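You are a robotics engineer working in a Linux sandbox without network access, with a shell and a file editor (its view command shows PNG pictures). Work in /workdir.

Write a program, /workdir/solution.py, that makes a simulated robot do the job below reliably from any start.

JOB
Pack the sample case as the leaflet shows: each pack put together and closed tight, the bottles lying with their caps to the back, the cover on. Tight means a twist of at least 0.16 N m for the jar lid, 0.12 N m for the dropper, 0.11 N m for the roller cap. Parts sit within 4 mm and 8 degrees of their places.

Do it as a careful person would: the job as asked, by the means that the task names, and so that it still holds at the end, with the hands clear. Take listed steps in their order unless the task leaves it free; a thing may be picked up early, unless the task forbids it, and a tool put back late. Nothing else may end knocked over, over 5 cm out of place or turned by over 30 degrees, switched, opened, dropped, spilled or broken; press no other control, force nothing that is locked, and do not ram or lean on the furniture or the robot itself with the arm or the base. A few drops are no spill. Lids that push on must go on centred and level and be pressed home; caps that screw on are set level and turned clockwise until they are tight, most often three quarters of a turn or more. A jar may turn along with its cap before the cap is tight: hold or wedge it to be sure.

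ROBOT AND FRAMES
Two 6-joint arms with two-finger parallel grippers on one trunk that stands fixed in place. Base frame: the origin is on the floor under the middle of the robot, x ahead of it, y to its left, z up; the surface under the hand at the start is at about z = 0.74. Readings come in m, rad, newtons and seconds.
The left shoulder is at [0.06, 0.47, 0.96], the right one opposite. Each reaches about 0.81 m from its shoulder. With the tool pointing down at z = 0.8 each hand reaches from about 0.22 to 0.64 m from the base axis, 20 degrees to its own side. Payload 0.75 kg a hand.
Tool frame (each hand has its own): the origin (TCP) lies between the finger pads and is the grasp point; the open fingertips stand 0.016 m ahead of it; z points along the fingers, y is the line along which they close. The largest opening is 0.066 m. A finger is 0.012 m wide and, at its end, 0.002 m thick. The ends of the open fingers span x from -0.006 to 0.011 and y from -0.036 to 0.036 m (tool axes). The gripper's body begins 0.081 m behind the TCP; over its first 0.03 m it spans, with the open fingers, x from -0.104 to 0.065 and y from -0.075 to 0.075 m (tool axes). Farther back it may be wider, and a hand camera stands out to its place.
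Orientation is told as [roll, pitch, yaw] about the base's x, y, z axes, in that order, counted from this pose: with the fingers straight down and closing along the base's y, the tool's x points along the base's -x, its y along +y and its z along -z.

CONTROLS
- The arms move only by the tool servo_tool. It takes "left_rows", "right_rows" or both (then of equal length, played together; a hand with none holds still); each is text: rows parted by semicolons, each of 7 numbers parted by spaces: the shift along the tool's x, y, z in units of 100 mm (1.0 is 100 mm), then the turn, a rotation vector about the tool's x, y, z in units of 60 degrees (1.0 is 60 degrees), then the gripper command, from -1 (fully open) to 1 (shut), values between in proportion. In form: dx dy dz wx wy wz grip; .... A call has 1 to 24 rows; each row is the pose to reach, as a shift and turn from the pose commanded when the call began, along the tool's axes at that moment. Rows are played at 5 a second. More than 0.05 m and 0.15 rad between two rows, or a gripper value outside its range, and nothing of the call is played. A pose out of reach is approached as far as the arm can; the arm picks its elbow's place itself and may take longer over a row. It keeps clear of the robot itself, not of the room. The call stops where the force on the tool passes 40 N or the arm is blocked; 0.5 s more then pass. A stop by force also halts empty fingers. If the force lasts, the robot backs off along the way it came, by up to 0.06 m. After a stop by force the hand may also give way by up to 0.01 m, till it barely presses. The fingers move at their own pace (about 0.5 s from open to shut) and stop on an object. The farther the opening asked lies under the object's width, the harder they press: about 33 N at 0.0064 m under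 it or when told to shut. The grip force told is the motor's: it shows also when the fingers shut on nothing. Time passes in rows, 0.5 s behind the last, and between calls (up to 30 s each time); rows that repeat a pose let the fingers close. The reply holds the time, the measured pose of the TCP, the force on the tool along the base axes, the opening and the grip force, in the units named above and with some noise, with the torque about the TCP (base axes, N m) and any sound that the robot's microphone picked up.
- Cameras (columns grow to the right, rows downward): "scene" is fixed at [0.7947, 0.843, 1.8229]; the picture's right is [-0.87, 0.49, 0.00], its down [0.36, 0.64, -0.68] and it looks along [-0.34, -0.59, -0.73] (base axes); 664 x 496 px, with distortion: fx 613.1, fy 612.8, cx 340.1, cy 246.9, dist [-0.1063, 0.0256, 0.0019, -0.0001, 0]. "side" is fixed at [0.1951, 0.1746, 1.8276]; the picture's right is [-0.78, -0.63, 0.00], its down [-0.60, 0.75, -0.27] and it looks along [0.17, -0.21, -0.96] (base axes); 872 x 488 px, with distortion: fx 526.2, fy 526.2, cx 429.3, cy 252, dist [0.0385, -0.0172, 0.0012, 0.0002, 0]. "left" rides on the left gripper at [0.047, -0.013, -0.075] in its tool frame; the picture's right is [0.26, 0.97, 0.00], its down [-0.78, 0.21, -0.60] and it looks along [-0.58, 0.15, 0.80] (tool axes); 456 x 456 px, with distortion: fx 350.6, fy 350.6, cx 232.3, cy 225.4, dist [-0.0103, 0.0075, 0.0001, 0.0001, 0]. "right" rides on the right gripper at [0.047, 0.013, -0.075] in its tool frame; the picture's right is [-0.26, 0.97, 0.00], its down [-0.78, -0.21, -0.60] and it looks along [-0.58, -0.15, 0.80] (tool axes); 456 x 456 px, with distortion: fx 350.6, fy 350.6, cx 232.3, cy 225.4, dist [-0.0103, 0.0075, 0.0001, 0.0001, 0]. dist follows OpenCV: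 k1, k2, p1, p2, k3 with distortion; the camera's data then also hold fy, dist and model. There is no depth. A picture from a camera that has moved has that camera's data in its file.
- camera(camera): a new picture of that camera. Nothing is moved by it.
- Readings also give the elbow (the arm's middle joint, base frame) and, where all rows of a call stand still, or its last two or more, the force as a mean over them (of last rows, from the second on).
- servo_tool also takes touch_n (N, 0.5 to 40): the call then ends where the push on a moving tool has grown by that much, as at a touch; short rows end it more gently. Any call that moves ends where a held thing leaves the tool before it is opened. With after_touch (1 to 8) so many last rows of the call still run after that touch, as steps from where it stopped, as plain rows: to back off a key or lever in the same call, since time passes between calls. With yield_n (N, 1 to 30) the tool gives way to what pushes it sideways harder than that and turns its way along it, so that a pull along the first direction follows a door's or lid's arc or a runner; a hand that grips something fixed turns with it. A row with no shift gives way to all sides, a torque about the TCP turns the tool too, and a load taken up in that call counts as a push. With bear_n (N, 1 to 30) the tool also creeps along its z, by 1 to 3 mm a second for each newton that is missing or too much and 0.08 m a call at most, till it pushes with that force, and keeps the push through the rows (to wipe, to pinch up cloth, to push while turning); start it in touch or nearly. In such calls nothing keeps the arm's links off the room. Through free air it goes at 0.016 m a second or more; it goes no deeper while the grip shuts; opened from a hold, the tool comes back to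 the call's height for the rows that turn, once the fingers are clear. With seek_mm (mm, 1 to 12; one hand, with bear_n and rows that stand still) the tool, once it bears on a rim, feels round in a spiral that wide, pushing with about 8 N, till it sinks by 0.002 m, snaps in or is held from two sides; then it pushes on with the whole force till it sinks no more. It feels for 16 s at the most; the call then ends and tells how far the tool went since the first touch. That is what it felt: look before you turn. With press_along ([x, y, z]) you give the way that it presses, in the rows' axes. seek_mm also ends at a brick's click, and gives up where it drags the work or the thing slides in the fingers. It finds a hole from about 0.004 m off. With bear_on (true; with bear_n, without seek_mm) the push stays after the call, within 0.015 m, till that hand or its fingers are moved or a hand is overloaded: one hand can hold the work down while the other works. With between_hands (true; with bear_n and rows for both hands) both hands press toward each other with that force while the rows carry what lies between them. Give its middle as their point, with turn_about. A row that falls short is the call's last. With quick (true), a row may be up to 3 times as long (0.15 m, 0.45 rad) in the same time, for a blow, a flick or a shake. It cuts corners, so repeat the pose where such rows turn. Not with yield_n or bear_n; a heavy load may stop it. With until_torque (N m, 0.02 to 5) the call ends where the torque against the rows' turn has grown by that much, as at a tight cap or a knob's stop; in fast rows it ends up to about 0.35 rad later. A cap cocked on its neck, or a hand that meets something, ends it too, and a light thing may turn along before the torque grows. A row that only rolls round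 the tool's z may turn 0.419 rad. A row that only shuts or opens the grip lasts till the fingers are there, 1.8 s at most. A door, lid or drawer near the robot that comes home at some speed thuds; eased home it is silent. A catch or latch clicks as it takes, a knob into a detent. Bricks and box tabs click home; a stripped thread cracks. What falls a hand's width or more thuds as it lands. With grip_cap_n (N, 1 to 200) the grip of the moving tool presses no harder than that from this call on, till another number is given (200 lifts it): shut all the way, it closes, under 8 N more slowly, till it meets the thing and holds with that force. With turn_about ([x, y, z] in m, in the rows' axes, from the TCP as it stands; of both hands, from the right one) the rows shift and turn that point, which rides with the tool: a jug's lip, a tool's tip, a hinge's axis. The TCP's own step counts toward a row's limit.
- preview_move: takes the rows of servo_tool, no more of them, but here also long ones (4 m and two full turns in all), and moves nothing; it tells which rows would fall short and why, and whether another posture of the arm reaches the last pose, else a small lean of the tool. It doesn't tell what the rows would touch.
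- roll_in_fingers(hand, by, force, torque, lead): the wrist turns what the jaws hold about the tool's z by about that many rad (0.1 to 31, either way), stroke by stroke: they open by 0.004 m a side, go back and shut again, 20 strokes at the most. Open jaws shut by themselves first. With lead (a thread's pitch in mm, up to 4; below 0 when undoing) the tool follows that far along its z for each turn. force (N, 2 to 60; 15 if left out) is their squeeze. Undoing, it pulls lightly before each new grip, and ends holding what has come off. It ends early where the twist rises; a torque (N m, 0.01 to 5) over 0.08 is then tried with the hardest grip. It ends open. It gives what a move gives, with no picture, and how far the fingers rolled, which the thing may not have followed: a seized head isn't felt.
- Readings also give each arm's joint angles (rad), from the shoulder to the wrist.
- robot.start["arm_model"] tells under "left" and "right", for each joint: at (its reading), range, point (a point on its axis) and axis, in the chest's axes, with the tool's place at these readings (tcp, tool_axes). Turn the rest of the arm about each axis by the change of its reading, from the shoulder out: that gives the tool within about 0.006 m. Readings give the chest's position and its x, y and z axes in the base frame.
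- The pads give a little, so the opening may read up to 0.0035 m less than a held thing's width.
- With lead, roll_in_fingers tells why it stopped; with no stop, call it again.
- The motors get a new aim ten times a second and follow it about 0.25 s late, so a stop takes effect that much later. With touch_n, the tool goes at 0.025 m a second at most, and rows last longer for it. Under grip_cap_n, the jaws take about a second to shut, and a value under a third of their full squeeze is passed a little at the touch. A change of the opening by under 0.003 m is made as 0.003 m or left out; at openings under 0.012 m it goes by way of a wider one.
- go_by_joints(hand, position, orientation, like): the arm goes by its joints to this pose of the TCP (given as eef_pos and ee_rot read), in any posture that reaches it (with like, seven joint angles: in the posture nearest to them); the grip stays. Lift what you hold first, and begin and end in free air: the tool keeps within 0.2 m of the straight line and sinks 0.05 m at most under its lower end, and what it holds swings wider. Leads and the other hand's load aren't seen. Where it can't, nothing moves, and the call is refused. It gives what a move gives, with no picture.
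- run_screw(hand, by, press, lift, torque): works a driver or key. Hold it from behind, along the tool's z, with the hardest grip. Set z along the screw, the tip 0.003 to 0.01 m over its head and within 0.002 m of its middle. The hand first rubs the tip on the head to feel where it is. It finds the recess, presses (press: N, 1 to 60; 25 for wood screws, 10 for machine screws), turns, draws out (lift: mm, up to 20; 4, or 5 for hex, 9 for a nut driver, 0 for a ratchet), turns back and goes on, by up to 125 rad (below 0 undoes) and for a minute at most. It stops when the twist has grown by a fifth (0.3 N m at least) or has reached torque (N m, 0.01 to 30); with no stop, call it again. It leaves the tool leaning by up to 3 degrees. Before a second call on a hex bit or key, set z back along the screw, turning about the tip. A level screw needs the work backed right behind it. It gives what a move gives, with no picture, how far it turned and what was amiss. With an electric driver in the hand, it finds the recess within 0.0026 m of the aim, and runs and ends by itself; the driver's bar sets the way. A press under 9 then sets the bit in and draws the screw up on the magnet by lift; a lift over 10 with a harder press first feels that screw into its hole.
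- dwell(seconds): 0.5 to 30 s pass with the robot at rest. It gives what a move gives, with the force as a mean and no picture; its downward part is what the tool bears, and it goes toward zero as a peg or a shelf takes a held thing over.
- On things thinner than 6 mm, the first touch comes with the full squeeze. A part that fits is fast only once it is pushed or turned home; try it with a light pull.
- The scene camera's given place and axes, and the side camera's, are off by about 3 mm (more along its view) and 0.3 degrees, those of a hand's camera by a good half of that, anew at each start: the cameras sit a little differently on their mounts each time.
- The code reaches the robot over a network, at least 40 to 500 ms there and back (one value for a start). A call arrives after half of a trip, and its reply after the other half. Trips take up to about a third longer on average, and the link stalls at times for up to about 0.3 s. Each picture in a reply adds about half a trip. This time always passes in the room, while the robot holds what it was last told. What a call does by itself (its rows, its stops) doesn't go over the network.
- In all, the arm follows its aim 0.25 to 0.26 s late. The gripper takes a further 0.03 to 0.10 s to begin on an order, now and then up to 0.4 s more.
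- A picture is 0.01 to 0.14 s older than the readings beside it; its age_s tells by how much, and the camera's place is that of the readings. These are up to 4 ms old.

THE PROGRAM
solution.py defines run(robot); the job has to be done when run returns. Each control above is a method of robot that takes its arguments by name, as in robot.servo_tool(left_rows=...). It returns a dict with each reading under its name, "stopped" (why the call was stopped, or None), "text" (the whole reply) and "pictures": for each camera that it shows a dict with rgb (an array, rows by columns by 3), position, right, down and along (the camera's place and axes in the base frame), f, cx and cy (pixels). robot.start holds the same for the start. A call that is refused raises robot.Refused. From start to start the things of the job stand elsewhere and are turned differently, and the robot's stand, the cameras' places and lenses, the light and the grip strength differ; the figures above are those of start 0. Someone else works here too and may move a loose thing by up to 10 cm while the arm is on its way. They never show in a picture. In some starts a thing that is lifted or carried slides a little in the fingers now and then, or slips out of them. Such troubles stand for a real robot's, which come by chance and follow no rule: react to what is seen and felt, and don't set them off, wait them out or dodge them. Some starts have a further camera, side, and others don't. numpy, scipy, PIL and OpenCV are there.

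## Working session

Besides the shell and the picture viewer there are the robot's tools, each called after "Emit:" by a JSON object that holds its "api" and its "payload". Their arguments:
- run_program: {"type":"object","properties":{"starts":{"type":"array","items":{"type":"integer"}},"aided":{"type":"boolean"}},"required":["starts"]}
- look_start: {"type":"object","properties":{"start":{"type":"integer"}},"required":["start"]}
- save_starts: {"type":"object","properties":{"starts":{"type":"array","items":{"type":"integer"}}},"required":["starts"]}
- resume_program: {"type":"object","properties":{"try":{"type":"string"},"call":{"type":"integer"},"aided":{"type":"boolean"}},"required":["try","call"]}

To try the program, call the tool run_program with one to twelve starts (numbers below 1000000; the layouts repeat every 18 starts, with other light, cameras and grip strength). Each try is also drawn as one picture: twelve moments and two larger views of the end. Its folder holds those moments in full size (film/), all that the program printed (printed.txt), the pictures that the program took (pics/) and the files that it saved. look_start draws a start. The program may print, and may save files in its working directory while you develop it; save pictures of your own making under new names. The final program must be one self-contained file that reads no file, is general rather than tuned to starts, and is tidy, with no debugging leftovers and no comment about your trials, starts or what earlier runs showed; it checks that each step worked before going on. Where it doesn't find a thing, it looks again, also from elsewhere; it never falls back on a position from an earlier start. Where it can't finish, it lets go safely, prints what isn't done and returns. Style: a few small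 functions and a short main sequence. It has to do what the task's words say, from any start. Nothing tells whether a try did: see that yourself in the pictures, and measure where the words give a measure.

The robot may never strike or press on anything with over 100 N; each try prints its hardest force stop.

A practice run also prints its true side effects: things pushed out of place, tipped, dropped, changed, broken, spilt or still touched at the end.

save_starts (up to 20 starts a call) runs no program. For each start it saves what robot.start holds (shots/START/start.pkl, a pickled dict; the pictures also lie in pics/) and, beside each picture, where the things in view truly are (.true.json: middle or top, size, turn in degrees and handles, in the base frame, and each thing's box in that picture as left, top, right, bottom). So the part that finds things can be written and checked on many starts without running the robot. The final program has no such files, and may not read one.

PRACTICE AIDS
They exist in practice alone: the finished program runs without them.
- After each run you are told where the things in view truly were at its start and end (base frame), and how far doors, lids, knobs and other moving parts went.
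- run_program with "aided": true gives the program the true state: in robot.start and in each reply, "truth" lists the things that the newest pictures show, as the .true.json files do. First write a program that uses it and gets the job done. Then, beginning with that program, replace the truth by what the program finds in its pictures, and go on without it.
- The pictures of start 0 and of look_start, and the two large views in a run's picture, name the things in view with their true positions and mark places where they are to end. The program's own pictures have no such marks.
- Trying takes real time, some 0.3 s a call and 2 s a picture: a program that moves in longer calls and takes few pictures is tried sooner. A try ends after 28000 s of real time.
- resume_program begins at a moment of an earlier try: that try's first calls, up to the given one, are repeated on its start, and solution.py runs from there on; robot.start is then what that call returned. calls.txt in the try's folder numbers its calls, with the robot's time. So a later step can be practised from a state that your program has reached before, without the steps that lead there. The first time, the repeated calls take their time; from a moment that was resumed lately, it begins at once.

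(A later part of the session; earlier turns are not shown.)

Emit:
{"api": "run_program", "payload": {"starts": [252,257,261,262,263,264,265,266,267,268,269], "aided": true}}

```text
start 252: the program ran to its end; ended at 3064 s after 1457 calls; force stops 0; side effects: none; picture: runs/061_start252/film.png
truly, at the start (base frame, m): cream jar middle [0.368, 0.353, 0.766], turned -46.0 degrees; inner cup middle [0.39, 0.081, 0.764], turned 134.0 degrees; jar liner middle [0.412, 0.242, 0.754], turned -90.0 degrees; dropper bottle middle [0.37, -0.296, 0.788], turned -54.0 degrees; roller bottle middle [0.395, -0.395, 0.781], turned 110.0 degrees; perfume bottle middle [0.583, -0.396, 0.791], turned -65.0 degrees; powder compact middle [0.402, -0.164, 0.759], turned 66.0 degrees; case cover middle [0.557, 0.31, 0.787], turned -90.0 degrees; jar lid middle [0.407, 0.16, 0.758], turned -90.0 degrees; dropper middle [0.587, -0.18, 0.809], turned -90.0 degrees; roller insert middle [0.484, -0.187, 0.757], turned -180.0 degrees; roller cap middle [0.463, -0.253, 0.76], turned 151.0 degrees; perfume cap middle [0.582, -0.296, 0.763], turned 171.0 degrees; kitting board middle [0.502, 0.02, 0.745], turned -90.0 degrees; sample case middle [0.547, 0.02, 0.763], turned -90.0 degrees; dropper hanger middle [0.587, -0.18, 0.782], turned -90.0 degrees
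truly, at the end (base frame, m): cream jar middle [0.576, 0.102, 0.791], turned -97.0 degrees; inner cup middle [0.577, 0.105, 0.792], turned 152.0 degrees; jar liner middle [0.582, 0.115, 0.796], turned -132.0 degrees; dropper bottle middle [0.37, -0.296, 0.788], turned -54.0 degrees; roller bottle middle [0.395, -0.395, 0.781], turned 110.0 degrees; perfume bottle middle [0.583, -0.396, 0.791], turned -65.0 degrees; powder compact middle [0.402, -0.164, 0.759], turned 66.0 degrees; case cover middle [0.557, 0.31, 0.787], turned -90.0 degrees; jar lid middle [0.583, 0.117, 0.799], turned -165.0 degrees; dropper middle [0.587, -0.18, 0.809], turned -90.0 degrees; roller insert middle [0.484, -0.187, 0.757], turned -180.0 degrees; roller cap middle [0.463, -0.253, 0.76], turned 151.0 degrees; perfume cap middle [0.582, -0.296, 0.763], turned 171.0 degrees
Setback: the lid is not where it was.
Setback: the jar slipped out of the left hand.
Setback: the jar is not where it was.
Setback: the jar does not seem to be in its seat.
Setback: missed the jar.
Setback: the jar is not where it was.
Setback: the jar is not where it was.
Setback: cannot find the jar.
Setback: cannot find the jar.
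Stopped: cannot find the jar. Not done: put_in (jar), screw_tight (lid), put_in (dropper), screw_tight (dropper), put_in (dropper bottle), put_in (insert), press_home (insert), put_in (roller cap), screw_tight (roller cap), put_in (roller bottle), put_in (perfume cap), press_home (perfume cap), put_in (perfume bottle), put_in (compact), put_in (cover)

start 257: the program ran to its end; ended at 2642 s after 1360 calls; force stops 0; side effects: none; picture: runs/061_start257/film.png
truly, at the start (base frame, m): cream jar middle [0.368, 0.344, 0.766], turned -170.0 degrees; inner cup middle [0.428, 0.255, 0.764], turned -171.0 degrees; jar liner middle [0.367, 0.133, 0.754], turned 52.0 degrees; dropper bottle middle [0.386, -0.468, 0.788], turned -90.0 degrees; roller bottle middle [0.644, -0.332, 0.781], turned -39.0 degrees; perfume bottle middle [0.577, -0.344, 0.791], turned 136.0 degrees; powder compact middle [0.367, -0.3, 0.759], turned 37.0 degrees; case cover middle [0.557, 0.26, 0.787], turned -90.0 degrees; jar lid middle [0.413, 0.042, 0.758], turned 53.0 degrees; dropper middle [0.587, -0.23, 0.809], turned -90.0 degrees; roller insert middle [0.412, -0.147, 0.757], turned -70.0 degrees; roller cap middle [0.593, -0.427, 0.76], turned 80.0 degrees; perfume cap middle [0.378, -0.22, 0.763], turned -114.0 degrees; kitting board middle [0.502, -0.03, 0.745], turned -90.0 degrees; sample case middle [0.547, -0.03, 0.763], turned -90.0 degrees; dropper hanger middle [0.587, -0.23, 0.782], turned -90.0 degrees
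truly, at the end (base frame, m): cream jar middle [0.579, 0.053, 0.778], turned 129.0 degrees; inner cup middle [0.58, 0.052, 0.781], turned 131.0 degrees; jar liner middle [0.58, 0.052, 0.793], turned -17.0 degrees; dropper bottle middle [0.531, -0.014, 0.779], turned -90.0 degrees; roller bottle middle [0.537, -0.061, 0.777], turned 91.0 degrees; perfume bottle middle [0.544, -0.114, 0.776], turned 90.0 degrees; powder compact middle [0.508, 0.052, 0.776], turned -90.0 degrees; case cover middle [0.545, -0.031, 0.793], turned -89.0 degrees; jar lid middle [0.579, 0.053, 0.793], turned -19.0 degrees; dropper middle [0.55, -0.014, 0.779], turned -90.0 degrees; roller insert middle [0.571, -0.061, 0.777], turned 89.0 degrees; roller cap middle [0.571, -0.061, 0.777], turned -90.0 degrees; perfume cap middle [0.577, -0.114, 0.776], turned -90.0 degrees
Setback: the cup is not where it was.

start 261: the program ran to its end; ended at 2353 s after 1257 calls; force stops 0; side effects: none; picture: runs/061_start261/film.png
truly, at the start (base frame, m): cream jar middle [0.297, 0.413, 0.766], turned -32.0 degrees; inner cup middle [0.513, 0.192, 0.764], turned 48.0 degrees; jar liner middle [0.289, 0.138, 0.754], turned -60.0 degrees; dropper bottle middle [0.392, -0.149, 0.788], turned 37.0 degrees; roller bottle middle [0.264, -0.253, 0.781], turned 116.0 degrees; perfume bottle middle [0.311, -0.074, 0.791], turned 41.0 degrees; powder compact middle [0.287, -0.409, 0.759], turned -12.0 degrees; case cover middle [0.455, 0.382, 0.787], turned 88.0 degrees; jar lid middle [0.297, 0.037, 0.758], turned 128.0 degrees; dropper middle [0.487, -0.18, 0.809], turned -90.0 degrees; roller insert middle [0.515, -0.368, 0.757], turned 38.0 degrees; roller cap middle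 [0.344, -0.417, 0.76], turned 4.0 degrees; perfume cap middle [0.453, -0.401, 0.763], turned 29.0 degrees; kitting board middle [0.402, 0.02, 0.745], turned -90.0 degrees; sample case middle [0.447, 0.02, 0.763], turned -90.0 degrees; dropper hanger middle [0.487, -0.18, 0.782], turned -90.0 degrees
truly, at the end (base frame, m): cream jar middle [0.477, 0.101, 0.778], turned -63.0 degrees; inner cup middle [0.478, 0.101, 0.781], turned -177.0 degrees; jar liner middle [0.478, 0.101, 0.793], turned -162.0 degrees; dropper bottle middle [0.431, 0.033, 0.779], turned 91.0 degrees; roller bottle middle [0.437, -0.011, 0.777], turned 90.0 degrees; perfume bottle middle [0.443, -0.067, 0.776], turned -90.0 degrees; powder compact middle [0.406, 0.101, 0.776], turned 1.0 degrees; case cover middle [0.445, 0.016, 0.793], turned -89.0 degrees; jar lid middle [0.477, 0.101, 0.793], turned 118.0 degrees; dropper middle [0.451, 0.034, 0.779], turned 91.0 degrees; roller insert middle [0.47, -0.011, 0.777], turned -90.0 degrees; roller cap middle [0.471, -0.011, 0.777], turned 90.0 degrees; perfume cap middle [0.476, -0.066, 0.776], turned 90.0 degrees; dropper hanger middle [0.487, -0.18, 0.782], turned -90.0 degrees
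Setback: found no way to set the roller cap down.

start 262: the program ran to its end; ended at 2688 s after 1643 calls; force stops 4, the hardest at 40 N; side effects: none; picture: runs/061_start262/film.png
truly, at the start (base frame, m): cream jar middle [0.383, 0.384, 0.766], turned 155.0 degrees; inner cup middle [0.412, 0.272, 0.764], turned -90.0 degrees; jar liner middle [0.398, 0.16, 0.754], turned -24.0 degrees; dropper bottle middle [0.454, -0.524, 0.756], turned -179.0 degrees; roller bottle middle [0.597, -0.293, 0.781], turned 3.0 degrees; perfume bottle middle [0.397, -0.14, 0.791], turned -151.0 degrees; powder compact middle [0.391, -0.059, 0.759], turned -41.0 degrees; case cover middle [0.557, 0.26, 0.787], turned -90.0 degrees; jar lid middle [0.385, 0.076, 0.758], turned -32.0 degrees; dropper middle [0.587, -0.23, 0.809], turned -90.0 degrees; roller insert middle [0.386, -0.457, 0.757], turned -79.0 degrees; roller cap middle [0.469, -0.348, 0.76], turned 123.0 degrees; perfume cap middle [0.553, -0.499, 0.751], turned -179.0 degrees; kitting board middle [0.502, -0.03, 0.745], turned -90.0 degrees; sample case middle [0.547, -0.03, 0.763], turned -90.0 degrees; dropper hanger middle [0.587, -0.23, 0.782], turned -90.0 degrees
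truly, at the end (base frame, m): cream jar middle [0.578, 0.054, 0.778], turned -28.0 degrees; inner cup middle [0.577, 0.054, 0.781], turned -131.0 degrees; dropper bottle middle [0.53, -0.012, 0.779], turned -89.0 degrees; roller bottle middle [0.537, -0.06, 0.777], turned 91.0 degrees; perfume bottle middle [0.544, -0.114, 0.776], turned -89.0 degrees; powder compact middle [0.507, 0.053, 0.776], turned 1.0 degrees; case cover middle [0.545, -0.03, 0.793], turned 91.0 degrees; jar lid middle [0.578, 0.054, 0.793], turned 16.0 degrees; dropper middle [0.55, -0.012, 0.779], turned 91.0 degrees; roller cap middle [0.572, -0.059, 0.777], turned -179.0 degrees; perfume cap middle [0.577, -0.113, 0.776], turned -89.0 degrees
Setback: found no free way.
Setback: the roller bottle is not where it was.
Setback: the cover did not go into its seat.
Setback: the left arm was stopped: stopped in row 4 (left hand): the force on the tool passed its limit at 40 N (the readings are from after the stop); the commanded pose is now the measured one.
Setback: the left arm was stopped: stopped in row 4 (left hand): the force on the tool passed its limit at 40 N (the readings are from after the stop); the commanded pose is now the measured one.
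Setback: the left arm was stopped: stopped in row 5 (left hand): the force on the tool passed its limit at 40 N (the readings are from after the stop); the commanded pose is now the measured one.
Setback: the left arm was stopped: stopped in row 5 (left hand): the force on the tool passed its limit at 40 N (the readings are from after the stop); the commanded pose is now the measured one.

start 263: the program ran to its end; ended at 2510 s after 1300 calls; force stops 0; side effects: none; picture: runs/061_start263/film.png
truly, at the start (base frame, m): cream jar middle [0.314, 0.474, 0.763], turned -32.0 degrees; inner cup middle [0.361, 0.351, 0.764], turned 141.0 degrees; jar liner middle [0.318, 0.165, 0.754], turned -23.0 degrees; dropper bottle middle [0.444, -0.259, 0.788], turned 146.0 degrees; roller bottle middle [0.357, -0.291, 0.781], turned -112.0 degrees; perfume bottle middle [0.389, -0.355, 0.791], turned 177.0 degrees; powder compact middle [0.436, -0.158, 0.759], turned 1.0 degrees; case cover middle [0.519, 0.37, 0.787], turned 93.0 degrees; jar lid middle [0.369, 0.034, 0.758], turned -148.0 degrees; dropper middle [0.537, -0.18, 0.809], turned -90.0 degrees; roller insert middle [0.417, -0.407, 0.757], turned 84.0 degrees; roller cap middle [0.345, -0.412, 0.76], turned -111.0 degrees; perfume cap middle [0.415, -0.315, 0.763], turned -90.0 degrees; dropper hanger middle [0.537, -0.18, 0.782], turned -90.0 degrees; kitting board middle [0.452, 0.02, 0.745], turned -90.0 degrees; sample case middle [0.497, 0.02, 0.763], turned -90.0 degrees
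truly, at the end (base frame, m): cream jar middle [0.532, 0.102, 0.778], turned 169.0 degrees; inner cup middle [0.531, 0.102, 0.781], turned 73.0 degrees; jar liner middle [0.532, 0.102, 0.793], turned 70.0 degrees; dropper bottle middle [0.482, 0.036, 0.779], turned 90.0 degrees; roller bottle middle [0.488, -0.01, 0.777], turned -90.0 degrees; perfume bottle middle [0.496, -0.065, 0.776], turned -90.0 degrees; powder compact middle [0.46, 0.102, 0.776], turned 0.0 degrees; case cover middle [0.498, 0.019, 0.793], turned -90.0 degrees; jar lid middle [0.532, 0.102, 0.793], turned -146.0 degrees; dropper middle [0.502, 0.036, 0.779], turned -90.0 degrees; roller insert middle [0.522, -0.01, 0.777], turned 90.0 degrees; roller cap middle [0.523, -0.01, 0.777], turned -90.0 degrees; perfume cap middle [0.528, -0.065, 0.776], turned 90.0 degrees; dropper hanger middle [0.537, -0.18, 0.782], turned -90.0 degrees

start 264: the program ran to its end; ended at 2935 s after 1632 calls; force stops 0; side effects: none; picture: runs/061_start264/film.png
truly, at the start (base frame, m): cream jar middle [0.429, 0.476, 0.762], turned 85.0 degrees; inner cup middle [0.364, 0.044, 0.764], turned -121.0 degrees; jar liner middle [0.393, 0.314, 0.754], turned -85.0 degrees; dropper bottle middle [0.425, -0.072, 0.788], turned 29.0 degrees; roller bottle middle [0.577, -0.357, 0.781], turned -160.0 degrees; perfume bottle middle [0.725, -0.277, 0.752], turned 91.0 degrees; powder compact middle [0.361, -0.175, 0.759], turned -170.0 degrees; case cover middle [0.557, 0.31, 0.787], turned -90.0 degrees; jar lid middle [0.376, 0.154, 0.758], turned -76.0 degrees; dropper middle [0.587, -0.18, 0.809], turned -90.0 degrees; roller insert middle [0.469, -0.285, 0.757], turned 134.0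 degrees; roller cap middle [0.506, -0.138, 0.76], turned 83.0 degrees; perfume cap middle [0.376, -0.296, 0.763], turned -144.0 degrees; kitting board middle [0.502, 0.02, 0.745], turned -90.0 degrees; dropper hanger middle [0.587, -0.18, 0.782], turned -90.0 degrees; sample case middle [0.547, 0.02, 0.763], turned -90.0 degrees
truly, at the end (base frame, m): cream jar middle [0.575, 0.104, 0.778], turned -107.0 degrees; inner cup middle [0.576, 0.104, 0.781], turned 13.0 degrees; jar liner middle [0.576, 0.105, 0.793], turned -68.0 degrees; dropper bottle middle [0.529, 0.037, 0.779], turned 90.0 degrees; roller bottle middle [0.535, -0.011, 0.777], turned 91.0 degrees; perfume bottle middle [0.543, -0.064, 0.776], turned 91.0 degrees; powder compact middle [0.503, 0.103, 0.776], turned -89.0 degrees; case cover middle [0.543, 0.02, 0.793], turned -89.0 degrees; jar lid middle [0.575, 0.104, 0.793], turned 174.0 degrees; dropper middle [0.548, 0.037, 0.779], turned 90.0 degrees; roller insert middle [0.569, -0.01, 0.777], turned 91.0 degrees; roller cap middle [0.569, -0.01, 0.777], turned 91.0 degrees; perfume cap middle [0.575, -0.063, 0.776], turned -89.0 degrees
Setback: the cup is not where it was.
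Setback: missed the roller cap.
Setback: the cover slipped out of the left hand.

start 265: the program ran to its end; ended at 2242 s after 1224 calls; force stops 0; side effects: none; picture: runs/061_start265/film.png
truly, at the start (base frame, m): cream jar middle [0.31, 0.398, 0.766], turned 26.0 degrees; inner cup middle [0.359, -0.017, 0.764], turned -32.0 degrees; jar liner middle [0.306, 0.282, 0.754], turned -94.0 degrees; dropper bottle middle [0.3, -0.399, 0.788], turned 130.0 degrees; roller bottle middle [0.509, -0.397, 0.781], turned 139.0 degrees; perfume bottle middle [0.538, -0.311, 0.791], turned -30.0 degrees; powder compact middle [0.446, -0.227, 0.759], turned 35.0 degrees; case cover middle [0.561, 0.28, 0.787], turned 3.0 degrees; jar lid middle [0.329, 0.073, 0.758], turned -33.0 degrees; dropper middle [0.537, -0.23, 0.809], turned -90.0 degrees; roller insert middle [0.323, -0.451, 0.757], turned -57.0 degrees; roller cap middle [0.334, -0.224, 0.76], turned 91.0 degrees; perfume cap middle [0.479, -0.335, 0.763], turned 51.0 degrees; kitting board middle [0.452, -0.03, 0.745], turned -90.0 degrees; sample case middle [0.497, -0.03, 0.763], turned -90.0 degrees; dropper hanger middle [0.537, -0.23, 0.782], turned -90.0 degrees
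truly, at the end (base frame, m): cream jar middle [0.526, 0.053, 0.778], turned -108.0 degrees; inner cup middle [0.526, 0.053, 0.781], turned 51.0 degrees; jar liner middle [0.526, 0.053, 0.793], turned 147.0 degrees; dropper bottle middle [0.479, -0.015, 0.779], turned -89.0 degrees; roller bottle middle [0.487, -0.06, 0.777], turned -88.0 degrees; perfume bottle middle [0.495, -0.115, 0.776], turned -89.0 degrees; powder compact middle [0.454, 0.05, 0.776], turned -179.0 degrees; case cover middle [0.494, -0.031, 0.793], turned -89.0 degrees; jar lid middle [0.526, 0.053, 0.793], turned 9.0 degrees; dropper middle [0.498, -0.015, 0.779], turned 91.0 degrees; roller insert middle [0.52, -0.06, 0.777], turned 91.0 degrees; roller cap middle [0.521, -0.06, 0.777], turned -89.0 degrees; perfume cap middle [0.527, -0.114, 0.776], turned 91.0 degrees; dropper hanger middle [0.537, -0.23, 0.782], turned -90.0 degrees

start 266: the program ran to its end; ended at 2184 s after 1260 calls; force stops 0; side effects: none; picture: runs/061_start266/film.png
truly, at the start (base frame, m): cream jar middle [0.363, 0.418, 0.764], turned 67.0 degrees; inner cup middle [0.357, 0.222, 0.764], turned 26.0 degrees; jar liner middle [0.417, -0.065, 0.754], turned -31.0 degrees; dropper bottle middle [0.582, -0.423, 0.788], turned -11.0 degrees; roller bottle middle [0.463, -0.35, 0.781], turned 12.0 degrees; perfume bottle middle [0.553, -0.325, 0.791], turned 44.0 degrees; powder compact middle [0.416, 0.018, 0.759], turned -70.0 degrees; case cover middle [0.557, 0.26, 0.787], turned -90.0 degrees; jar lid middle [0.407, 0.11, 0.758], turned -90.0 degrees; dropper middle [0.587, -0.23, 0.809], turned -90.0 degrees; roller insert middle [0.521, -0.467, 0.757], turned -67.0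 degrees; roller cap middle [0.389, -0.14, 0.76], turned -7.0 degrees; perfume cap middle [0.4, -0.499, 0.752], turned -1.0 degrees; kitting board middle [0.502, -0.03, 0.745], turned -90.0 degrees; sample case middle [0.547, -0.03, 0.763], turned -90.0 degrees; dropper hanger middle [0.587, -0.23, 0.782], turned -90.0 degrees
truly, at the end (base frame, m): cream jar middle [0.579, 0.053, 0.778], turned 148.0 degrees; inner cup middle [0.579, 0.053, 0.781], turned -68.0 degrees; jar liner middle [0.579, 0.053, 0.793], turned 39.0 degrees; dropper bottle middle [0.53, -0.014, 0.779], turned -89.0 degrees; roller bottle middle [0.537, -0.062, 0.777], turned 91.0 degrees; perfume bottle middle [0.544, -0.115, 0.776], turned 90.0 degrees; powder compact middle [0.506, 0.052, 0.776], turned 1.0 degrees; case cover middle [0.545, -0.031, 0.793], turned -89.0 degrees; jar lid middle [0.579, 0.053, 0.793], turned -169.0 degrees; dropper middle [0.55, -0.014, 0.779], turned -89.0 degrees; roller insert middle [0.57, -0.062, 0.777], turned 93.0 degrees; roller cap middle [0.571, -0.062, 0.777], turned -87.0 degrees; perfume cap middle [0.577, -0.115, 0.776], turned 90.0 degrees

start 267: the program ran to its end; ended at 2475 s after 1273 calls; force stops 0; side effects: none; picture: runs/061_start267/film.png
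truly, at the start (base frame, m): cream jar middle [0.348, 0.349, 0.766], turned -173.0 degrees; inner cup middle [0.387, 0.272, 0.764], turned 177.0 degrees; jar liner middle [0.309, 0.167, 0.754], turned 63.0 degrees; dropper bottle middle [0.476, -0.225, 0.788], turned -3.0 degrees; roller bottle middle [0.43, -0.218, 0.781], turned -65.0 degrees; perfume bottle middle [0.299, -0.29, 0.791], turned -91.0 degrees; powder compact middle [0.577, -0.36, 0.759], turned -96.0 degrees; case cover middle [0.507, 0.26, 0.787], turned -90.0 degrees; jar lid middle [0.352, 0.058, 0.758], turned 79.0 degrees; dropper middle [0.537, -0.23, 0.809], turned -90.0 degrees; roller insert middle [0.485, -0.5, 0.748], turned 37.0 degrees; roller cap middle [0.471, -0.276, 0.76], turned -86.0 degrees; perfume cap middle [0.316, -0.38, 0.763], turned -53.0 degrees; dropper hanger middle [0.537, -0.23, 0.782], turned -90.0 degrees; kitting board middle [0.452, -0.03, 0.745], turned -90.0 degrees; sample case middle [0.497, -0.03, 0.763], turned -90.0 degrees
truly, at the end (base frame, m): cream jar middle [0.529, 0.048, 0.778], turned -124.0 degrees; inner cup middle [0.529, 0.048, 0.781], turned 125.0 degrees; jar liner middle [0.529, 0.049, 0.793], turned -28.0 degrees; dropper bottle middle [0.481, -0.017, 0.779], turned 91.0 degrees; roller bottle middle [0.49, -0.065, 0.777], turned -89.0 degrees; perfume bottle middle [0.496, -0.119, 0.776], turned 91.0 degrees; powder compact middle [0.457, 0.046, 0.776], turned -89.0 degrees; case cover middle [0.496, -0.037, 0.793], turned -89.0 degrees; jar lid middle [0.529, 0.048, 0.793], turned 77.0 degrees; dropper middle [0.501, -0.017, 0.779], turned 91.0 degrees; roller insert middle [0.523, -0.064, 0.777], turned -89.0 degrees; roller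 cap middle [0.524, -0.064, 0.777], turned -89.0 degrees; perfume cap middle [0.528, -0.118, 0.776], turned 91.0 degrees; dropper hanger middle [0.537, -0.23, 0.782], turned -90.0 degrees
Setback: found no way to set the roller cap down.

start 268: the program ran to its end; ended at 2092 s after 1211 calls; force stops 0; side effects: none; picture: runs/061_start268/film.png
truly, at the start (base frame, m): cream jar middle [0.362, 0.406, 0.766], turned -111.0 degrees; inner cup middle [0.309, 0.302, 0.764], turned -155.0 degrees; jar liner middle [0.362, 0.192, 0.754], turned -90.0 degrees; dropper bottle middle [0.475, -0.445, 0.788], turned -9.0 degrees; roller bottle middle [0.377, -0.394, 0.781], turned -18.0 degrees; perfume bottle middle [0.461, -0.357, 0.791], turned -139.0 degrees; powder compact middle [0.321, -0.129, 0.759], turned -180.0 degrees; case cover middle [0.528, 0.352, 0.787], turned 110.0 degrees; jar lid middle [0.354, 0.071, 0.758], turned -111.0 degrees; dropper middle [0.537, -0.23, 0.809], turned -90.0 degrees; roller insert middle [0.345, -0.307, 0.757], turned 145.0 degrees; roller cap middle [0.542, -0.409, 0.76], turned 28.0 degrees; perfume cap middle [0.571, -0.348, 0.763], turned 107.0 degrees; kitting board middle [0.452, -0.03, 0.745], turned -90.0 degrees; sample case middle [0.497, -0.03, 0.763], turned -90.0 degrees; dropper hanger middle [0.537, -0.23, 0.782], turned -90.0 degrees
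truly, at the end (base frame, m): cream jar middle [0.527, 0.052, 0.778], turned -168.0 degrees; inner cup middle [0.528, 0.052, 0.781], turned 113.0 degrees; jar liner middle [0.528, 0.052, 0.793], turned -179.0 degrees; dropper bottle middle [0.478, -0.016, 0.779], turned 91.0 degrees; roller bottle middle [0.487, -0.063, 0.777], turned 91.0 degrees; perfume bottle middle [0.492, -0.116, 0.776], turned -89.0 degrees; powder compact middle [0.455, 0.051, 0.776], turned -179.0 degrees; case cover middle [0.494, -0.032, 0.793], turned 91.0 degrees; jar lid middle [0.527, 0.052, 0.793], turned -80.0 degrees; dropper middle [0.498, -0.015, 0.779], turned -89.0 degrees; roller cap middle [0.521, -0.062, 0.777], turned -89.0 degrees; perfume cap middle [0.525, -0.115, 0.776], turned -89.0 degrees; dropper hanger middle [0.537, -0.23, 0.782], turned -90.0 degrees

start 269: the program ran to its end; ended at 2303 s after 1297 calls; force stops 0; side effects: none; picture: runs/061_start269/film.png
truly, at the start (base frame, m): cream jar middle [0.383, 0.446, 0.766], turned 160.0 degrees; inner cup middle [0.424, 0.318, 0.764], turned -45.0 degrees; jar liner middle [0.417, -0.068, 0.754], turned -4.0 degrees; dropper bottle middle [0.4, -0.002, 0.788], turned -38.0 degrees; roller bottle middle [0.597, -0.282, 0.781], turned -104.0 degrees; perfume bottle middle [0.432, -0.265, 0.791], turned 100.0 degrees; powder compact middle [0.404, 0.066, 0.759], turned -16.0 degrees; case cover middle [0.557, 0.31, 0.787], turned -90.0 degrees; jar lid middle [0.37, 0.182, 0.758], turned 126.0 degrees; dropper middle [0.587, -0.18, 0.809], turned -90.0 degrees; roller insert middle [0.397, -0.209, 0.757], turned 116.0 degrees; roller cap middle [0.516, -0.207, 0.76], turned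 -39.0 degrees; perfume cap middle [0.36, -0.074, 0.763], turned -52.0 degrees; kitting board middle [0.502, 0.02, 0.745], turned -90.0 degrees; sample case middle [0.547, 0.02, 0.763], turned -90.0 degrees; dropper hanger middle [0.587, -0.18, 0.782], turned -90.0 degrees
truly, at the end (base frame, m): cream jar middle [0.578, 0.103, 0.778], turned -83.0 degrees; inner cup middle [0.578, 0.103, 0.781], turned -58.0 degrees; jar liner middle [0.578, 0.103, 0.793], turned 32.0 degrees; dropper bottle middle [0.53, 0.035, 0.779], turned 91.0 degrees; roller bottle middle [0.537, -0.011, 0.777], turned 91.0 degrees; perfume bottle middle [0.543, -0.064, 0.776], turned 91.0 degrees; powder compact middle [0.506, 0.102, 0.776], turned 0.0 degrees; case cover middle [0.545, 0.019, 0.793], turned -89.0 degrees; jar lid middle [0.578, 0.103, 0.793], turned 2.0 degrees; dropper middle [0.55, 0.035, 0.779], turned -89.0 degrees; roller insert middle [0.57, -0.011, 0.777], turned 91.0 degrees; roller cap middle [0.571, -0.011, 0.777], turned -89.0 degrees; perfume cap middle [0.576, -0.064, 0.776], turned -89.0 degrees
Setback: the jar is not where it was.
```

```bash
cd /workdir; grep -n "==\|TROUBLE" runs/061_start252/log.txt | cut -c1-160; grep -n "==\|TROUBLE" runs/061_start262/log.txt | cut -c1-160 | tail -22
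```

```text
18:[112 206s cpu20] == surveyed
680:[241 624s cpu191] == put_in_jar
719:[318 740s cpu196] == put_in_cup
765:[373 822s cpu202] == put_in_liner
784:[415 876s cpu205] == put_in_lid
787:[422 885s cpu205] TROUBLE the lid is not where it was
839:[452 932s cpu212] == put_in_lid
858:[488 985s cpu215] == screw_tight_lid
867:[504 1012s cpu217] TROUBLE the jar slipped out of the left hand
1241:[605 1226s cpu284] == put_in_jar
1247:[614 1249s cpu285] TROUBLE the jar is not where it was
1663:[748 1533s cpu357] == put_in_jar
1728:[823 1676s cpu367] TROUBLE the jar does not seem to be in its seat
1863:[852 1737s cpu388] == put_in_jar
1874:[872 1780s cpu389] TROUBLE missed the jar
2030:[918 1872s cpu415] == put_in_jar
2036:[926 1894s cpu416] TROUBLE the jar is not where it was
2857:[1095 2269s cpu575] == put_in_jar
2865:[1104 2284s cpu576] TROUBLE the jar is not where it was
3740:[1289 2700s cpu764] TROUBLE cannot find the jar
4512:[1454 3053s cpu921] TROUBLE cannot find the jar
958:[794 1430s cpu244] == put_in_insert
979:[834 1481s cpu246] TROUBLE the roller bottle is not where it was
1020:[970 1673s cpu256] == put_in_insert
1037:[1013 1720s cpu257] == press_home_insert
1046:[1029 1740s cpu257] == put_in_roller_cap
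1070:[1081 1805s cpu259] == screw_tight_roller_cap
1083:[1151 1903s cpu264] == put_in_roller_bottle
1108:[1208 2010s cpu272] == put_in_perfume_cap
1130:[1252 2065s cpu274] == press_home_perfume_cap
1137:[1268 2088s cpu274] == put_in_perfume_bottle
1180:[1358 2226s cpu284] == put_in_compact
1211:[1411 2315s cpu289] == put_in_cover
1242:[1505 2435s cpu299] TROUBLE the cover did not go into its seat
1243:[1508 2438s cpu299] == put_in_cover
1245:[1509 2440s cpu299] TROUBLE the left arm was stopped: stopped in row 4 (left hand): the force on the tool passed its limit at 40 N (the readings are from a
1246:[1511 2441s cpu299] == put_in_cover
1248:[1512 2443s cpu299] TROUBLE the left arm was stopped: stopped in row 4 (left hand): the force on the tool passed its limit at 40 N (the readings are from a
1249:[1514 2444s cpu299] == put_in_cover
1251:[1515 2446s cpu299] TROUBLE the left arm was stopped: stopped in row 5 (left hand): the force on the tool passed its limit at 40 N (the readings are from a
1252:[1517 2448s cpu299] == put_in_cover
1254:[1518 2449s cpu299] TROUBLE the left arm was stopped: stopped in row 5 (left hand): the force on the tool passed its limit at 40 N (the readings are from a
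1255:[1520 2450s cpu299] == put_in_cover
```

```bash
cd /workdir; sed -n 1211,1300p runs/061_start262/log.txt | cut -c1-210
```

```text
[1411 2315s cpu289] == put_in_cover
[1416 2328s cpu289]   adjust ('hanger', [-0.3, -0.2, 0.0, -0.0, 0.0, -0.5], 0.46) [199]
[1419 2332s cpu290]   adjust ('case', [0.3, -0.0, 0.0, -0.0, 0.0, -0.2], 0.47) [403, 0, 0, 0, 57, 79, 60, 46, 0, 41, 57, 23, 160]
[1423 2340s cpu290]   adjust ('cover', [0.1, -0.7, -0.0, -0.0, 0.0, 0.1], 0.52) [225]
[1423 2340s cpu292] grasp cover left 1.327 [-0.17, 0.49, 0.2, -0.95, 0.68, -1.57]
[1426 2347s cpu292]   adjust ('cover', [0.2, -0.3, -0.0, -0.0, 0.0, 0.5], 0.37) [114]
[1426 2347s cpu292]     true? cover d=[6.7, -3.8, -0.0] tilt 0/0
[1430 2351s cpu292]   closed on cover 23.3 [-2.61, 0.72, -0.18]
[1433 2354s cpu292]   held cover [] [] [-0.0, 0.0, -0.0, -0.0, 0.0, -0.0]
[1437 2359s cpu292]   held cover [] [] [-0.0, 0.0, -0.0, -0.0, 0.0, -0.0]
[1444 2374s cpu293]   adjust ('case', [-0.0, 0.2, 0.2, 0.0, 0.0, -0.1], 0.39) [374, 1, 0, 0, 63, 34, 29, 19, 0, 19, 71, 18, 60, 508, 1, 0, 0, 44, 63, 37, 33, 0, 29, 58, 15, 71]
[1444 2374s cpu293]   adjust ('case', [-0.0, 0.1, -0.0, 0.2, -0.1, 0.1], 0.47) [368, 0, 0, 0, 58, 32, 25, 16, 0, 19, 73, 17, 68]
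[1444 2374s cpu293]   adjust ('case', [0.5, -0.5, -0.1, 0.1, 0.2, -0.0], 0.33) [509, 1, 0, 0, 45, 60, 34, 33, 0, 28, 55, 15, 72]
[1444 2374s cpu294]   adjust ('cover', [-1.1, -0.9, 0.9, 0.3, 0.3, 0.1], 0.38) [285, 167]
[1444 2374s cpu294]   adjust ('cover', [0.0, -0.2, -0.2, 0.2, 0.3, -0.1], 0.4) [285, 167]
[1444 2374s cpu295]   adjust ('cover', [-0.0, -0.1, -0.1, 0.1, 0.0, -0.1], 0.4) [283, 168]
[1444 2374s cpu297]   adjust ('cover', [-1.3, -0.8, 0.8, 0.3, 0.2, 0.1], 0.38) [285, 166]
[1444 2374s cpu298]   adjust ('cover', [0.2, -0.2, -0.1, 0.2, 0.3, -0.1], 0.4) [281, 168]
[1444 2374s cpu298]   adjust ('cover', [0.0, -0.1, -0.1, 0.1, 0.0, -0.1], 0.4) [284, 168]
[1444 2374s cpu298]     true? cover d=[2.1, -3.1, -1.2] tilt 1/0 case d=[1.1, -4.0, 0.2] tilt 0/0
[1454 2390s cpu298]     lowered [2.9, 1.2, -1.4, -2.5, -2.8, -4.3, -4.8] [-0.12, 0.54, -4.84] tips 77.995 over 15.629
[1458 2394s cpu298]     lowered [0.1, -5.0] [-0.35, 1.66, -4.99] tips 88.901 over 26.43
[1462 2397s cpu298]     lowered [-1.0, -5.2] [-0.48, -0.24, -5.25] tips 96.467 over 34.033
[1465 2400s cpu298]     lowered [-5.5] [0.16, 0.09, -5.52] tips 100.262 over 37.9
[1472 2405s cpu298]     lowered [-0.3, -2.2, -5.8] [-1.39, -1.41, -5.82] tips 93.468 over 31.007
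[1478 2410s cpu298]     lowered [-3.0, -4.1, -5.9] [-0.53, 1.64, -5.94] tips 93.615 over 31.124
[1485 2417s cpu299]     lowered [1.1, 2.1, -1.7, -4.9] [-0.31, -0.93, -4.87] tips 88.926 over 26.463
[1490 2421s cpu299]     lowered [-4.5, -6.1] [-0.26, 1.77, -6.06] tips 97.282 over 34.843
[1497 2428s cpu299]     lowered [-0.1, -4.3, -2.2, -4.6] [-1.83, -0.08, -4.59] tips 88.568 over 26.174
[1502 2432s cpu299]     lowered [-0.9, -1.5, -5.3] [0.28, 0.95, -5.32] tips 92.98 over 30.51
[1505 2435s cpu299]     lowered [-4.5] [0.47, 0.19, -4.55] tips 99.294 over 36.928
[1505 2435s cpu299] TROUBLE the cover did not go into its seat
[1508 2438s cpu299] == put_in_cover
[1509 2440s cpu299]   said servo_tool ['stopped in row 4 (left hand): the force on the tool passed its limit at 40 N (the readings are from after the stop); the commanded pose is now the measured one'] [[0.749,
[1509 2440s cpu299] TROUBLE the left arm was stopped: stopped in row 4 (left hand): the force on the tool passed its limit at 40 N (the readings are from after the stop); the commanded pose is now the measured 
[1511 2441s cpu299] == put_in_cover
[1512 2443s cpu299]   said servo_tool ['stopped in row 4 (left hand): the force on the tool passed its limit at 40 N (the readings are from after the stop); the commanded pose is now the measured one'] [[0.749,
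[1512 2443s cpu299] TROUBLE the left arm was stopped: stopped in row 4 (left hand): the force on the tool passed its limit at 40 N (the readings are from after the stop); the commanded pose is now the measured 
[1514 2444s cpu299] == put_in_cover
[1515 2446s cpu299]   said servo_tool ['stopped in row 5 (left hand): the force on the tool passed its limit at 40 N (the readings are from after the stop); the commanded pose is now the measured one'] [[0.749,
[1515 2446s cpu299] TROUBLE the left arm was stopped: stopped in row 5 (left hand): the force on the tool passed its limit at 40 N (the readings are from after the stop); the commanded pose is now the measured 
[1517 2448s cpu299] == put_in_cover
[1518 2449s cpu299]   said servo_tool ['stopped in row 5 (left hand): the force on the tool passed its limit at 40 N (the readings are from after the stop); the commanded pose is now the measured one'] [[0.749,
[1518 2449s cpu299] TROUBLE the left arm was stopped: stopped in row 5 (left hand): the force on the tool passed its limit at 40 N (the readings are from after the stop); the commanded pose is now the measured 
[1520 2450s cpu299] == put_in_cover
[1526 2466s cpu300]   held cover [] [] [-0.0, 0.0, -0.0, 0.0, 0.0, -0.0]
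[1532 2471s cpu300]     lowered [-1.8, -1.5] [-0.61, 0.7, -3.3] tips 59.158 over 3.303
[1543 2485s cpu301]   adjust ('case', [0.4, -0.2, -0.0, -0.0, 0.0, -0.0], 0.41) [339, 54, 48, 25, 0, 0, 2, 0, 171, 483, 43, 53, 11, 0, 12, 0, 18, 159]
[1543 2485s cpu301]   adjust ('case', [0.2, -0.1, 0.0, -0.2, 0.2, 0.1], 0.47) [326, 55, 49, 24, 0, 0, 1, 0, 170]
[1543 2485s cpu301]   adjust ('case', [-0.8, -0.1, -0.2, -0.0, 0.1, 0.0], 0.4) [483, 43, 55, 10, 0, 13, 0, 20, 158]
[1543 2485s cpu301]   adjust ('jar', [-0.3, 0.0, -0.1, -0.1, 0.1, -0.1], 0.59) [0, 0, 0, 137, 0, 0, 0, 136]
[1543 2485s cpu301]   adjust ('jar', [-1.9, 1.8, -0.2, 0.0, 0.1, 0.1], 0.28) [27, 0, 0, 104, 28, 8, 0, 131]
[1543 2485s cpu301]   adjust ('jar', [4.6, 0.2, 0.1, -0.8, -0.2, -2.0], 0.12) [43, 17, 12, 95, 97, 38, 30, 134]
[1543 2485s cpu302]   adjust ('jar', [-4.0, 1.6, -0.0, -1.4, -1.9, 2.0], 0.25) [114, 53, 37, 140, 60, 23, 19, 129]
[1543 2485s cpu302]   adjust ('jar', [-4.2, -0.1, -0.1, -0.3, -0.7, 0.8], 0.13) [103, 36, 33, 143, 60, 17, 14, 123]
[1543 2485s cpu302]   adjust ('jar', [-2.3, 2.1, -0.2, -1.0, -2.5, -3.9], 0.21) [87, 33, 24, 139, 74, 32, 16, 130]
[1543 2485s cpu302]   adjust ('jar', [-1.2, 2.4, 0.1, -1.1, -0.8, -2.1], 0.17) [78, 20, 0, 142, 68, 17, 1, 128]
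[1543 2485s cpu302]   adjust ('jar', [-1.0, -3.9, 0.0, 0.8, -0.6, 0.9], 0.21) [59, 18, 17, 134, 0, 0, 0, 128]
[1543 2485s cpu302]   adjust ('jar', [-0.5, -4.5, -0.0, 0.5, -0.2, 0.6], 0.1) [84, 31, 26, 138, 14, 0, 0, 111]
[1543 2485s cpu302] seated? jar 8.13 3.056
[1543 2485s cpu302]     true? jar d=[3.5, -5.2, -0.0] tilt 0/0
[1552 2507s cpu303]   adjust ('case', [-0.9, 0.2, 0.0, 0.0, 0.0, -0.1], 0.4) [410, 4, 0, 0, 120, 53, 0, 29, 97, 28, 174, 359, 30, 0, 0, 84, 30, 0, 29, 34, 18, 165]
[1552 2507s cpu304]   adjust ('case', [0.2, 0.1, 0.2, -0.0, 0.1, -0.1], 0.45) [410, 0, 0, 0, 117, 43, 0, 32, 94, 36, 178]
[1552 2507s cpu304]   adjust ('case', [1.0, -1.2, 0.2, -0.1, 0.3, -0.4], 0.44) [343, 3, 0, 0, 79, 30, 0, 35, 34, 20, 164]
[1552 2507s cpu304]   adjust ('dropper bottle', [-0.8, 0.3, -0.0, 0.0, -0.1, 0.7], 0.45) [63, 53, 69, 39]
[1552 2507s cpu304]   adjust ('dropper bottle', [-3.6, 0.2, -0.4, 0.0, 0.3, 0.1], 0.18) [89, 53, 88, 39]
[1552 2507s cpu304]   adjust ('dropper bottle', [-1.4, -1.3, -0.1, 0.0, 0.6, -0.7], 0.22) [59, 74, 64, 39]
[1552 2507s cpu304]   adjust ('dropper bottle', [1.1, -1.4, 0.1, 0.0, -0.5, 1.3], 0.17) [80, 76, 107, 46]
[1552 2507s cpu304]   adjust ('dropper bottle', [0.2, 4.0, 0.1, -0.0, -0.1, -0.6], 0.16) [86, 33, 116, 22]
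[1552 2507s cpu304] seated? dropper bottle 5.186 1.579
[1552 2507s cpu304]     true? dropper bottle d=[3.5, -4.9, -0.0] tilt 90/90 yaw -0/-89
[1558 2517s cpu305]   adjust ('case', [0.5, -0.4, 0.0, -0.0, -0.0, 0.2], 0.41) [303, 2, 0, 0, 75, 85, 55, 86, 30, 6, 324, 1, 0, 0, 36, 49, 49, 101, 23, 158]
[1558 2517s cpu305]   adjust ('case', [-0.2, 0.1, 0.3, -0.3, -0.1, -0.2], 0.44) [310, 0, 0, 0, 75, 88, 52, 90, 21, 5]
[1558 2517s cpu305]   adjust ('case', [-0.5, -0.3, 0.4, 0.2, -0.2, 0.1], 0.38) [320, 2, 0, 0, 34, 57, 49, 105, 13, 158]
[1558 2517s cpu305]   adjust ('roller bottle', [-1.2, -1.1, -0.1, 0.0, 0.4, -0.2], 0.36) [39, 0, 25, 40, 0, 31]
[1558 2517s cpu305]   adjust ('roller bottle', [-3.4, 0.1, 0.1, -0.0, 0.3, 0.5], 0.14) [61, 0, 41, 68, 0, 45]
[1558 2517s cpu306]   adjust ('roller bottle', [-4.4, -0.5, 0.0, -0.1, 0.3, 1.5], 0.25) [43, 0, 43, 43, 0, 51]
[1558 2517s cpu306]   adjust ('roller bottle', [1.9, -0.4, -0.1, 0.0, -0.6, 0.2], 0.24) [63, 0, 49, 63, 0, 41]
[1558 2517s cpu306]   adjust ('roller bottle', [1.4, -0.2, -0.0, 0.0, -0.4, 0.5], 0.3) [59, 0, 33, 54, 0, 38]
[1558 2517s cpu306] seated? roller bottle 2.964 2.251
[1564 2525s cpu307]   adjust ('case', [-0.4, 0.3, 0.0, 0.0, -0.0, -0.2], 0.37) [345, 0, 0, 0, 29, 48, 61, 101, 26, 152, 319, 0, 0, 0, 0, 76, 78, 94, 22, 0]
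[1564 2525s cpu307]   adjust ('case', [0.5, -0.3, -0.0, -0.2, -0.1, 0.1], 0.46) [309, 2, 0, 0, 75, 83, 54, 85, 30, 6]
[1564 2525s cpu307]   adjust ('case', [0.4, -0.3, 0.1, 0.0, -0.2, 0.1], 0.38) [318, 0, 0, 0, 34, 46, 50, 99, 22, 155]
[1564 2525s cpu307]   adjust ('case', [0.1, -0.1, 0.4, 0.1, -0.2, 0.0], 0.38) [346, 1, 0, 0, 29, 50, 62, 99, 42, 150]
[1564 2525s cpu307]   adjust ('case', [0.3, -0.4, 0.1, -0.1, -0.2, 0.3], 0.34) [319, 0, 0, 0, 0, 76, 76, 91, 28, 0]
[1564 2525s cpu308]   adjust ('roller bottle', [-1.3, -1.2, -0.2, 0.0, 0.6, -0.2], 0.35) [39, 0, 26, 42, 0, 31, 43, 0, 29, 39, 0, 28]
[1564 2525s cpu308]   adjust ('roller bottle', [-3.6, 0.2, -0.0, -0.1, 0.7, 0.6], 0.16) [63, 0, 33, 66, 0, 36, 65, 0, 43, 75, 0, 37]
[1564 2525s cpu308]   adjust ('roller bottle', [-4.5, -0.6, 0.0, -0.1, 1.0, 1.8], 0.2) [36, 0, 43, 45, 0, 40, 46, 0, 51, 49, 0, 43]
[1564 2525s cpu308]   adjust ('roller bottle', [2.0, 0.1, -0.3, 0.0, -0.9, -0.8], 0.23) [61, 0, 56, 62, 0, 38, 59, 0, 41, 65, 0, 47]
[1564 2525s cpu308]   adjust ('roller bottle', [0.9, 0.0, -0.0, -0.0, -1.2, -1.1], 0.27) [56, 0, 30, 54, 0, 39, 56, 0, 33, 56, 0, 38]
```

```bash
cd /workdir; sed -n 839,2040p runs/061_start252/log.txt | grep -v "  adjust" | cut -c1-230; sed -n 858,880p runs/061_start252/log.txt | cut -c1-200
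```

```text
[452 932s cpu212] == put_in_lid
[460 949s cpu214] grasp lid left 1.715 [-1.07, 0.59, 0.14, 0.74, 0.72, 1.53]
[464 959s cpu214]     true? lid d=[-6.0, 1.4, 0.7] tilt 0/0
[468 965s cpu214]   closed on lid 52.6 [-1.25, -0.56, -0.05]
[471 967s cpu215]   held lid [5.86, 5.81, 2.38] 0.369 [1.2, -0.1, -0.8, -0.0, -0.1, -0.0]
[475 972s cpu215]   held lid [6.43, 6.38, 1.23] 0.243 [0.3, -0.1, -0.3, 0.1, -0.1, 0.0]
[479 976s cpu215]   held lid [6.1, 6.05, 3.47] 0.479 [-0.4, 0.0, 0.4, 0.2, -0.3, 0.0]
[479 976s cpu215]     true? lid d=[-6.2, 1.0, 1.4] tilt 0/0 jar d=[-5.8, 0.6, 0.3] tilt 0/0
[483 981s cpu215]     lowered [0.8, 0.3, -2.1] [0.28, -0.53, -2.08] tips 42.325 over 2.077
[488 985s cpu215]     own colour lid 96 96
[488 985s cpu215]     true? lid d=[-5.8, 0.5, 0.0] tilt 0/0
[488 985s cpu215] == screw_tight_lid
[488 985s cpu216] grasp lid left 1.363 [-0.75, 0.81, -0.46, 0.47, 0.88, -1.0]
[493 996s cpu216]     true? jar d=[-5.8, 1.3, 0.1] tilt 0/0
[497 1001s cpu216]   closed on lid 52.4 [-1.35, 1.15, -0.55]
[499 1006s cpu216]   stroke 96 -0.78 0.11
[503 1009s cpu217]   held jar [2.94, 2.18, 1.87] 0.236 [-0.2, -0.0, 1.1, 0.2, -1.3, -0.1]
[503 1009s cpu217] meeting 413 1.617 [-0.34, 0.89, -0.53, -1.63, 1.66, 2.35] [0.66, 0.85, -0.12, 2.44, 1.26, -2.67]
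[504 1012s cpu217]   said servo_tool ['stopped in row 5 (left hand): the held thing left the tool; the commanded pose is now the measured one'] [[0.428, 1.037, 0.0, 0.691, 0.817, 1.431, -1.604], [0.223, -0.456, 0.0, 2.044, 0.002, 
[504 1012s cpu217] TROUBLE the jar slipped out of the left hand
[514 1029s cpu218] seated? jar 1.19 1.092
[549 1103s cpu243] found jar [1.59, 6.06, 0.22, -0.47, -0.32, 4.04, 0.89, -1.82, 0.04, -0.08] 2.881
[605 1226s cpu284] found jar [2.86, -0.21, 0.09, -0.38, 0.25, 0.0, -0.86, -1.28, -0.61, 0.63, 1.28, -0.57, 0.35, -1.32, -0.72, -0.53, -0.45, 0.37] 4.093
[605 1226s cpu284]     true? jar d=[1.6, 6.2, 3.9] tilt 0/31
[605 1226s cpu284] == put_in_jar
[614 1249s cpu285] TROUBLE the jar is not where it was
[622 1259s cpu286] seated? jar 1.797 1.798
[628 1269s cpu288] seated? jar 1.602 2.345
[635 1282s cpu291] seated? jar 2.435 3.199
[675 1379s cpu313] found jar [4.97, 2.08, -0.2, -0.12, -1.19, 0.1, 0.5, 1.89, 0.17, -0.7] 3.199
[748 1533s cpu357] found jar [3.12, 1.31, 0.79, -0.2, -1.28, -0.69, -0.48, 0.05, -0.72, 1.41, 0.29, 0.31, 0.83, 1.33, -1.2, 0.69, -0.47, 0.93] 3.314
[748 1533s cpu357]     true? jar d=[2.7, -5.2, -13.7] tilt 15/31 yaw 82/175
[748 1533s cpu357] == put_in_jar
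[763 1565s cpu358] grasp jar left 1.505 [-0.44, 0.84, -0.46, -0.58, 0.89, -2.23]
[767 1575s cpu359]     true? jar d=[2.0, -0.9, -13.7] tilt 16/31 yaw 82/175
[771 1580s cpu359]   closed on jar 52.8 [-0.43, 0.01, 1.69]
[774 1582s cpu359]   held jar [-0.75, -0.05, -0.06] 0.127 [3.6, -0.2, 2.4, 0.0, 8.3, -0.0]
[780 1598s cpu360]   held jar [-0.03, -0.01, -0.6] 0.091 [-0.4, -0.3, 0.2, 0.5, 0.1, -0.1]
[790 1622s cpu361]     true? jar d=[0.6, 5.6, -13.0] tilt 3/21 case d=[-6.3, 0.8, 0.3] tilt 0/0
[799 1632s cpu361]     lowered [0.4, 1.5, -1.0, -2.1, -0.8] [0.4, 0.11, -2.5] tips 42.806 over 2.495
[809 1644s cpu363] seated? jar 0.586 2.468
[817 1664s cpu365] seated? jar 1.535 2.334
[823 1676s cpu367] seated? jar 2.194 2.143
[823 1676s cpu367]     true?
[823 1676s cpu367] TROUBLE the jar does not seem to be in its seat
[831 1692s cpu368] seated? jar 0.723 1.433
[852 1737s cpu388] found jar [6.42, 1.33, -0.47, 0.05, -0.66, -0.27, -0.36, 0.77, -0.14] 4.828
[852 1737s cpu388]     true? jar d=[1.8, 7.7, 3.8] tilt 0/30
[852 1737s cpu388] == put_in_jar
[864 1762s cpu389] grasp jar left 1.735 [-0.69, 0.71, -0.31, 0.34, 0.72, 2.48]
[868 1774s cpu389]     true? jar d=[-0.1, 6.6, 3.8] tilt 0/30
[872 1780s cpu389]   closed on jar 18.0 [-7.71, -0.86, -8.81]
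[872 1780s cpu389] TROUBLE missed the jar
[882 1794s cpu391] seated? jar 1.458 1.287
[918 1872s cpu415] found jar [2.9, 1.56, 0.16, 0.0, 0.22, 0.07, 0.43, 0.39, 2.43, 0.97] 3.623
[918 1872s cpu415]     true? jar d=[-7.0, -0.5, -11.7] tilt 36/68 yaw 67/-97
[918 1872s cpu415] == put_in_jar
[926 1894s cpu416] TROUBLE the jar is not where it was
[488 985s cpu215] == screw_tight_lid
[488 985s cpu216] grasp lid left 1.363 [-0.75, 0.81, -0.46, 0.47, 0.88, -1.0]
[493 996s cpu216]   adjust ('jar', [0.0, 0.7, 0.0, 0.0, -0.0, -0.3], 0.36) [54, 0, 0, 150]
[493 996s cpu216]     true? jar d=[-5.8, 1.3, 0.1] tilt 0/0
[497 1001s cpu216]   closed on lid 52.4 [-1.35, 1.15, -0.55]
[499 1006s cpu216]   stroke 96 -0.78 0.11
[503 1009s cpu217]   held jar [2.94, 2.18, 1.87] 0.236 [-0.2, -0.0, 1.1, 0.2, -1.3, -0.1]
[503 1009s cpu217] meeting 413 1.617 [-0.34, 0.89, -0.53, -1.63, 1.66, 2.35] [0.66, 0.85, -0.12, 2.44, 1.26, -2.67]
[504 1012s cpu217]   said servo_tool ['stopped in row 5 (left hand): the held thing left the tool; the commanded pose is now the measured one'] [[0.428, 1.037, 0.0, 0.691, 0.817, 1.431, -1.604], [0.22
[504 1012s cpu217] TROUBLE the jar slipped out of the left hand
[514 1029s cpu218]   adjust ('case', [-1.6, 0.9, 0.0, -0.0, -0.0, 0.4], 0.57) [354, 484]
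[514 1029s cpu218]   adjust ('case', [-0.0, 0.0, 0.0, -0.0, -0.0, 0.0], 0.58) [355]
[514 1029s cpu218]   adjust ('case', [0.3, -0.4, 0.1, -0.1, -0.0, 0.0], 0.55) [484]
[514 1029s cpu218]   adjust ('jar', [0.0, -0.8, 0.0, -0.1, 0.2, 0.2], 0.17) [28, 0, 0, 130, 30, 0, 0, 137]
[514 1029s cpu218]   adjust ('jar', [-0.2, -2.3, 0.1, -0.1, 0.0, 0.1], 0.14) [26, 0, 0, 116, 19, 3, 0, 137]
[514 1029s cpu218]   adjust ('jar', [2.1, 3.3, -0.1, -0.1, -0.5, -0.4], 0.1) [3, 0, 0, 101, 92, 25, 19, 138]
[514 1029s cpu218]   adjust ('jar', [-3.7, 0.8, -0.1, 1.0, -0.3, -1.2], 0.15) [103, 36, 15, 132, 104, 36, 12, 136]
[514 1029s cpu218]   adjust ('jar', [-2.2, 2.5, -0.0, -0.7, 0.5, 1.5], 0.11) [81, 17, 5, 132, 103, 36, 12, 138]
[514 1029s cpu218]   adjust ('jar', [3.8, 4.2, 0.1, -1.0, 0.4, 0.7], 0.08) [16, 4, 0, 116, 129, 60, 41, 130]
[514 1029s cpu218]   adjust ('jar', [-0.7, 5.3, -0.1, -0.1, 0.7, 1.5], 0.05) [88, 28, 22, 129, 112, 58, 42, 121]
[514 1029s cpu218]   adjust ('jar', [-0.2, -2.7, -0.0, 0.5, 0.1, -0.3], 0.14) [78, 11, 0, 139, 4, 0, 0, 132]
[514 1029s cpu218]   adjust ('jar', [-1.3, -0.6, 0.1, 0.5, 0.1, -0.3], 0.11) [70, 4, 0, 130, 14, 0, 0, 130]
[514 1029s cpu218] seated? jar 1.19 1.092
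```

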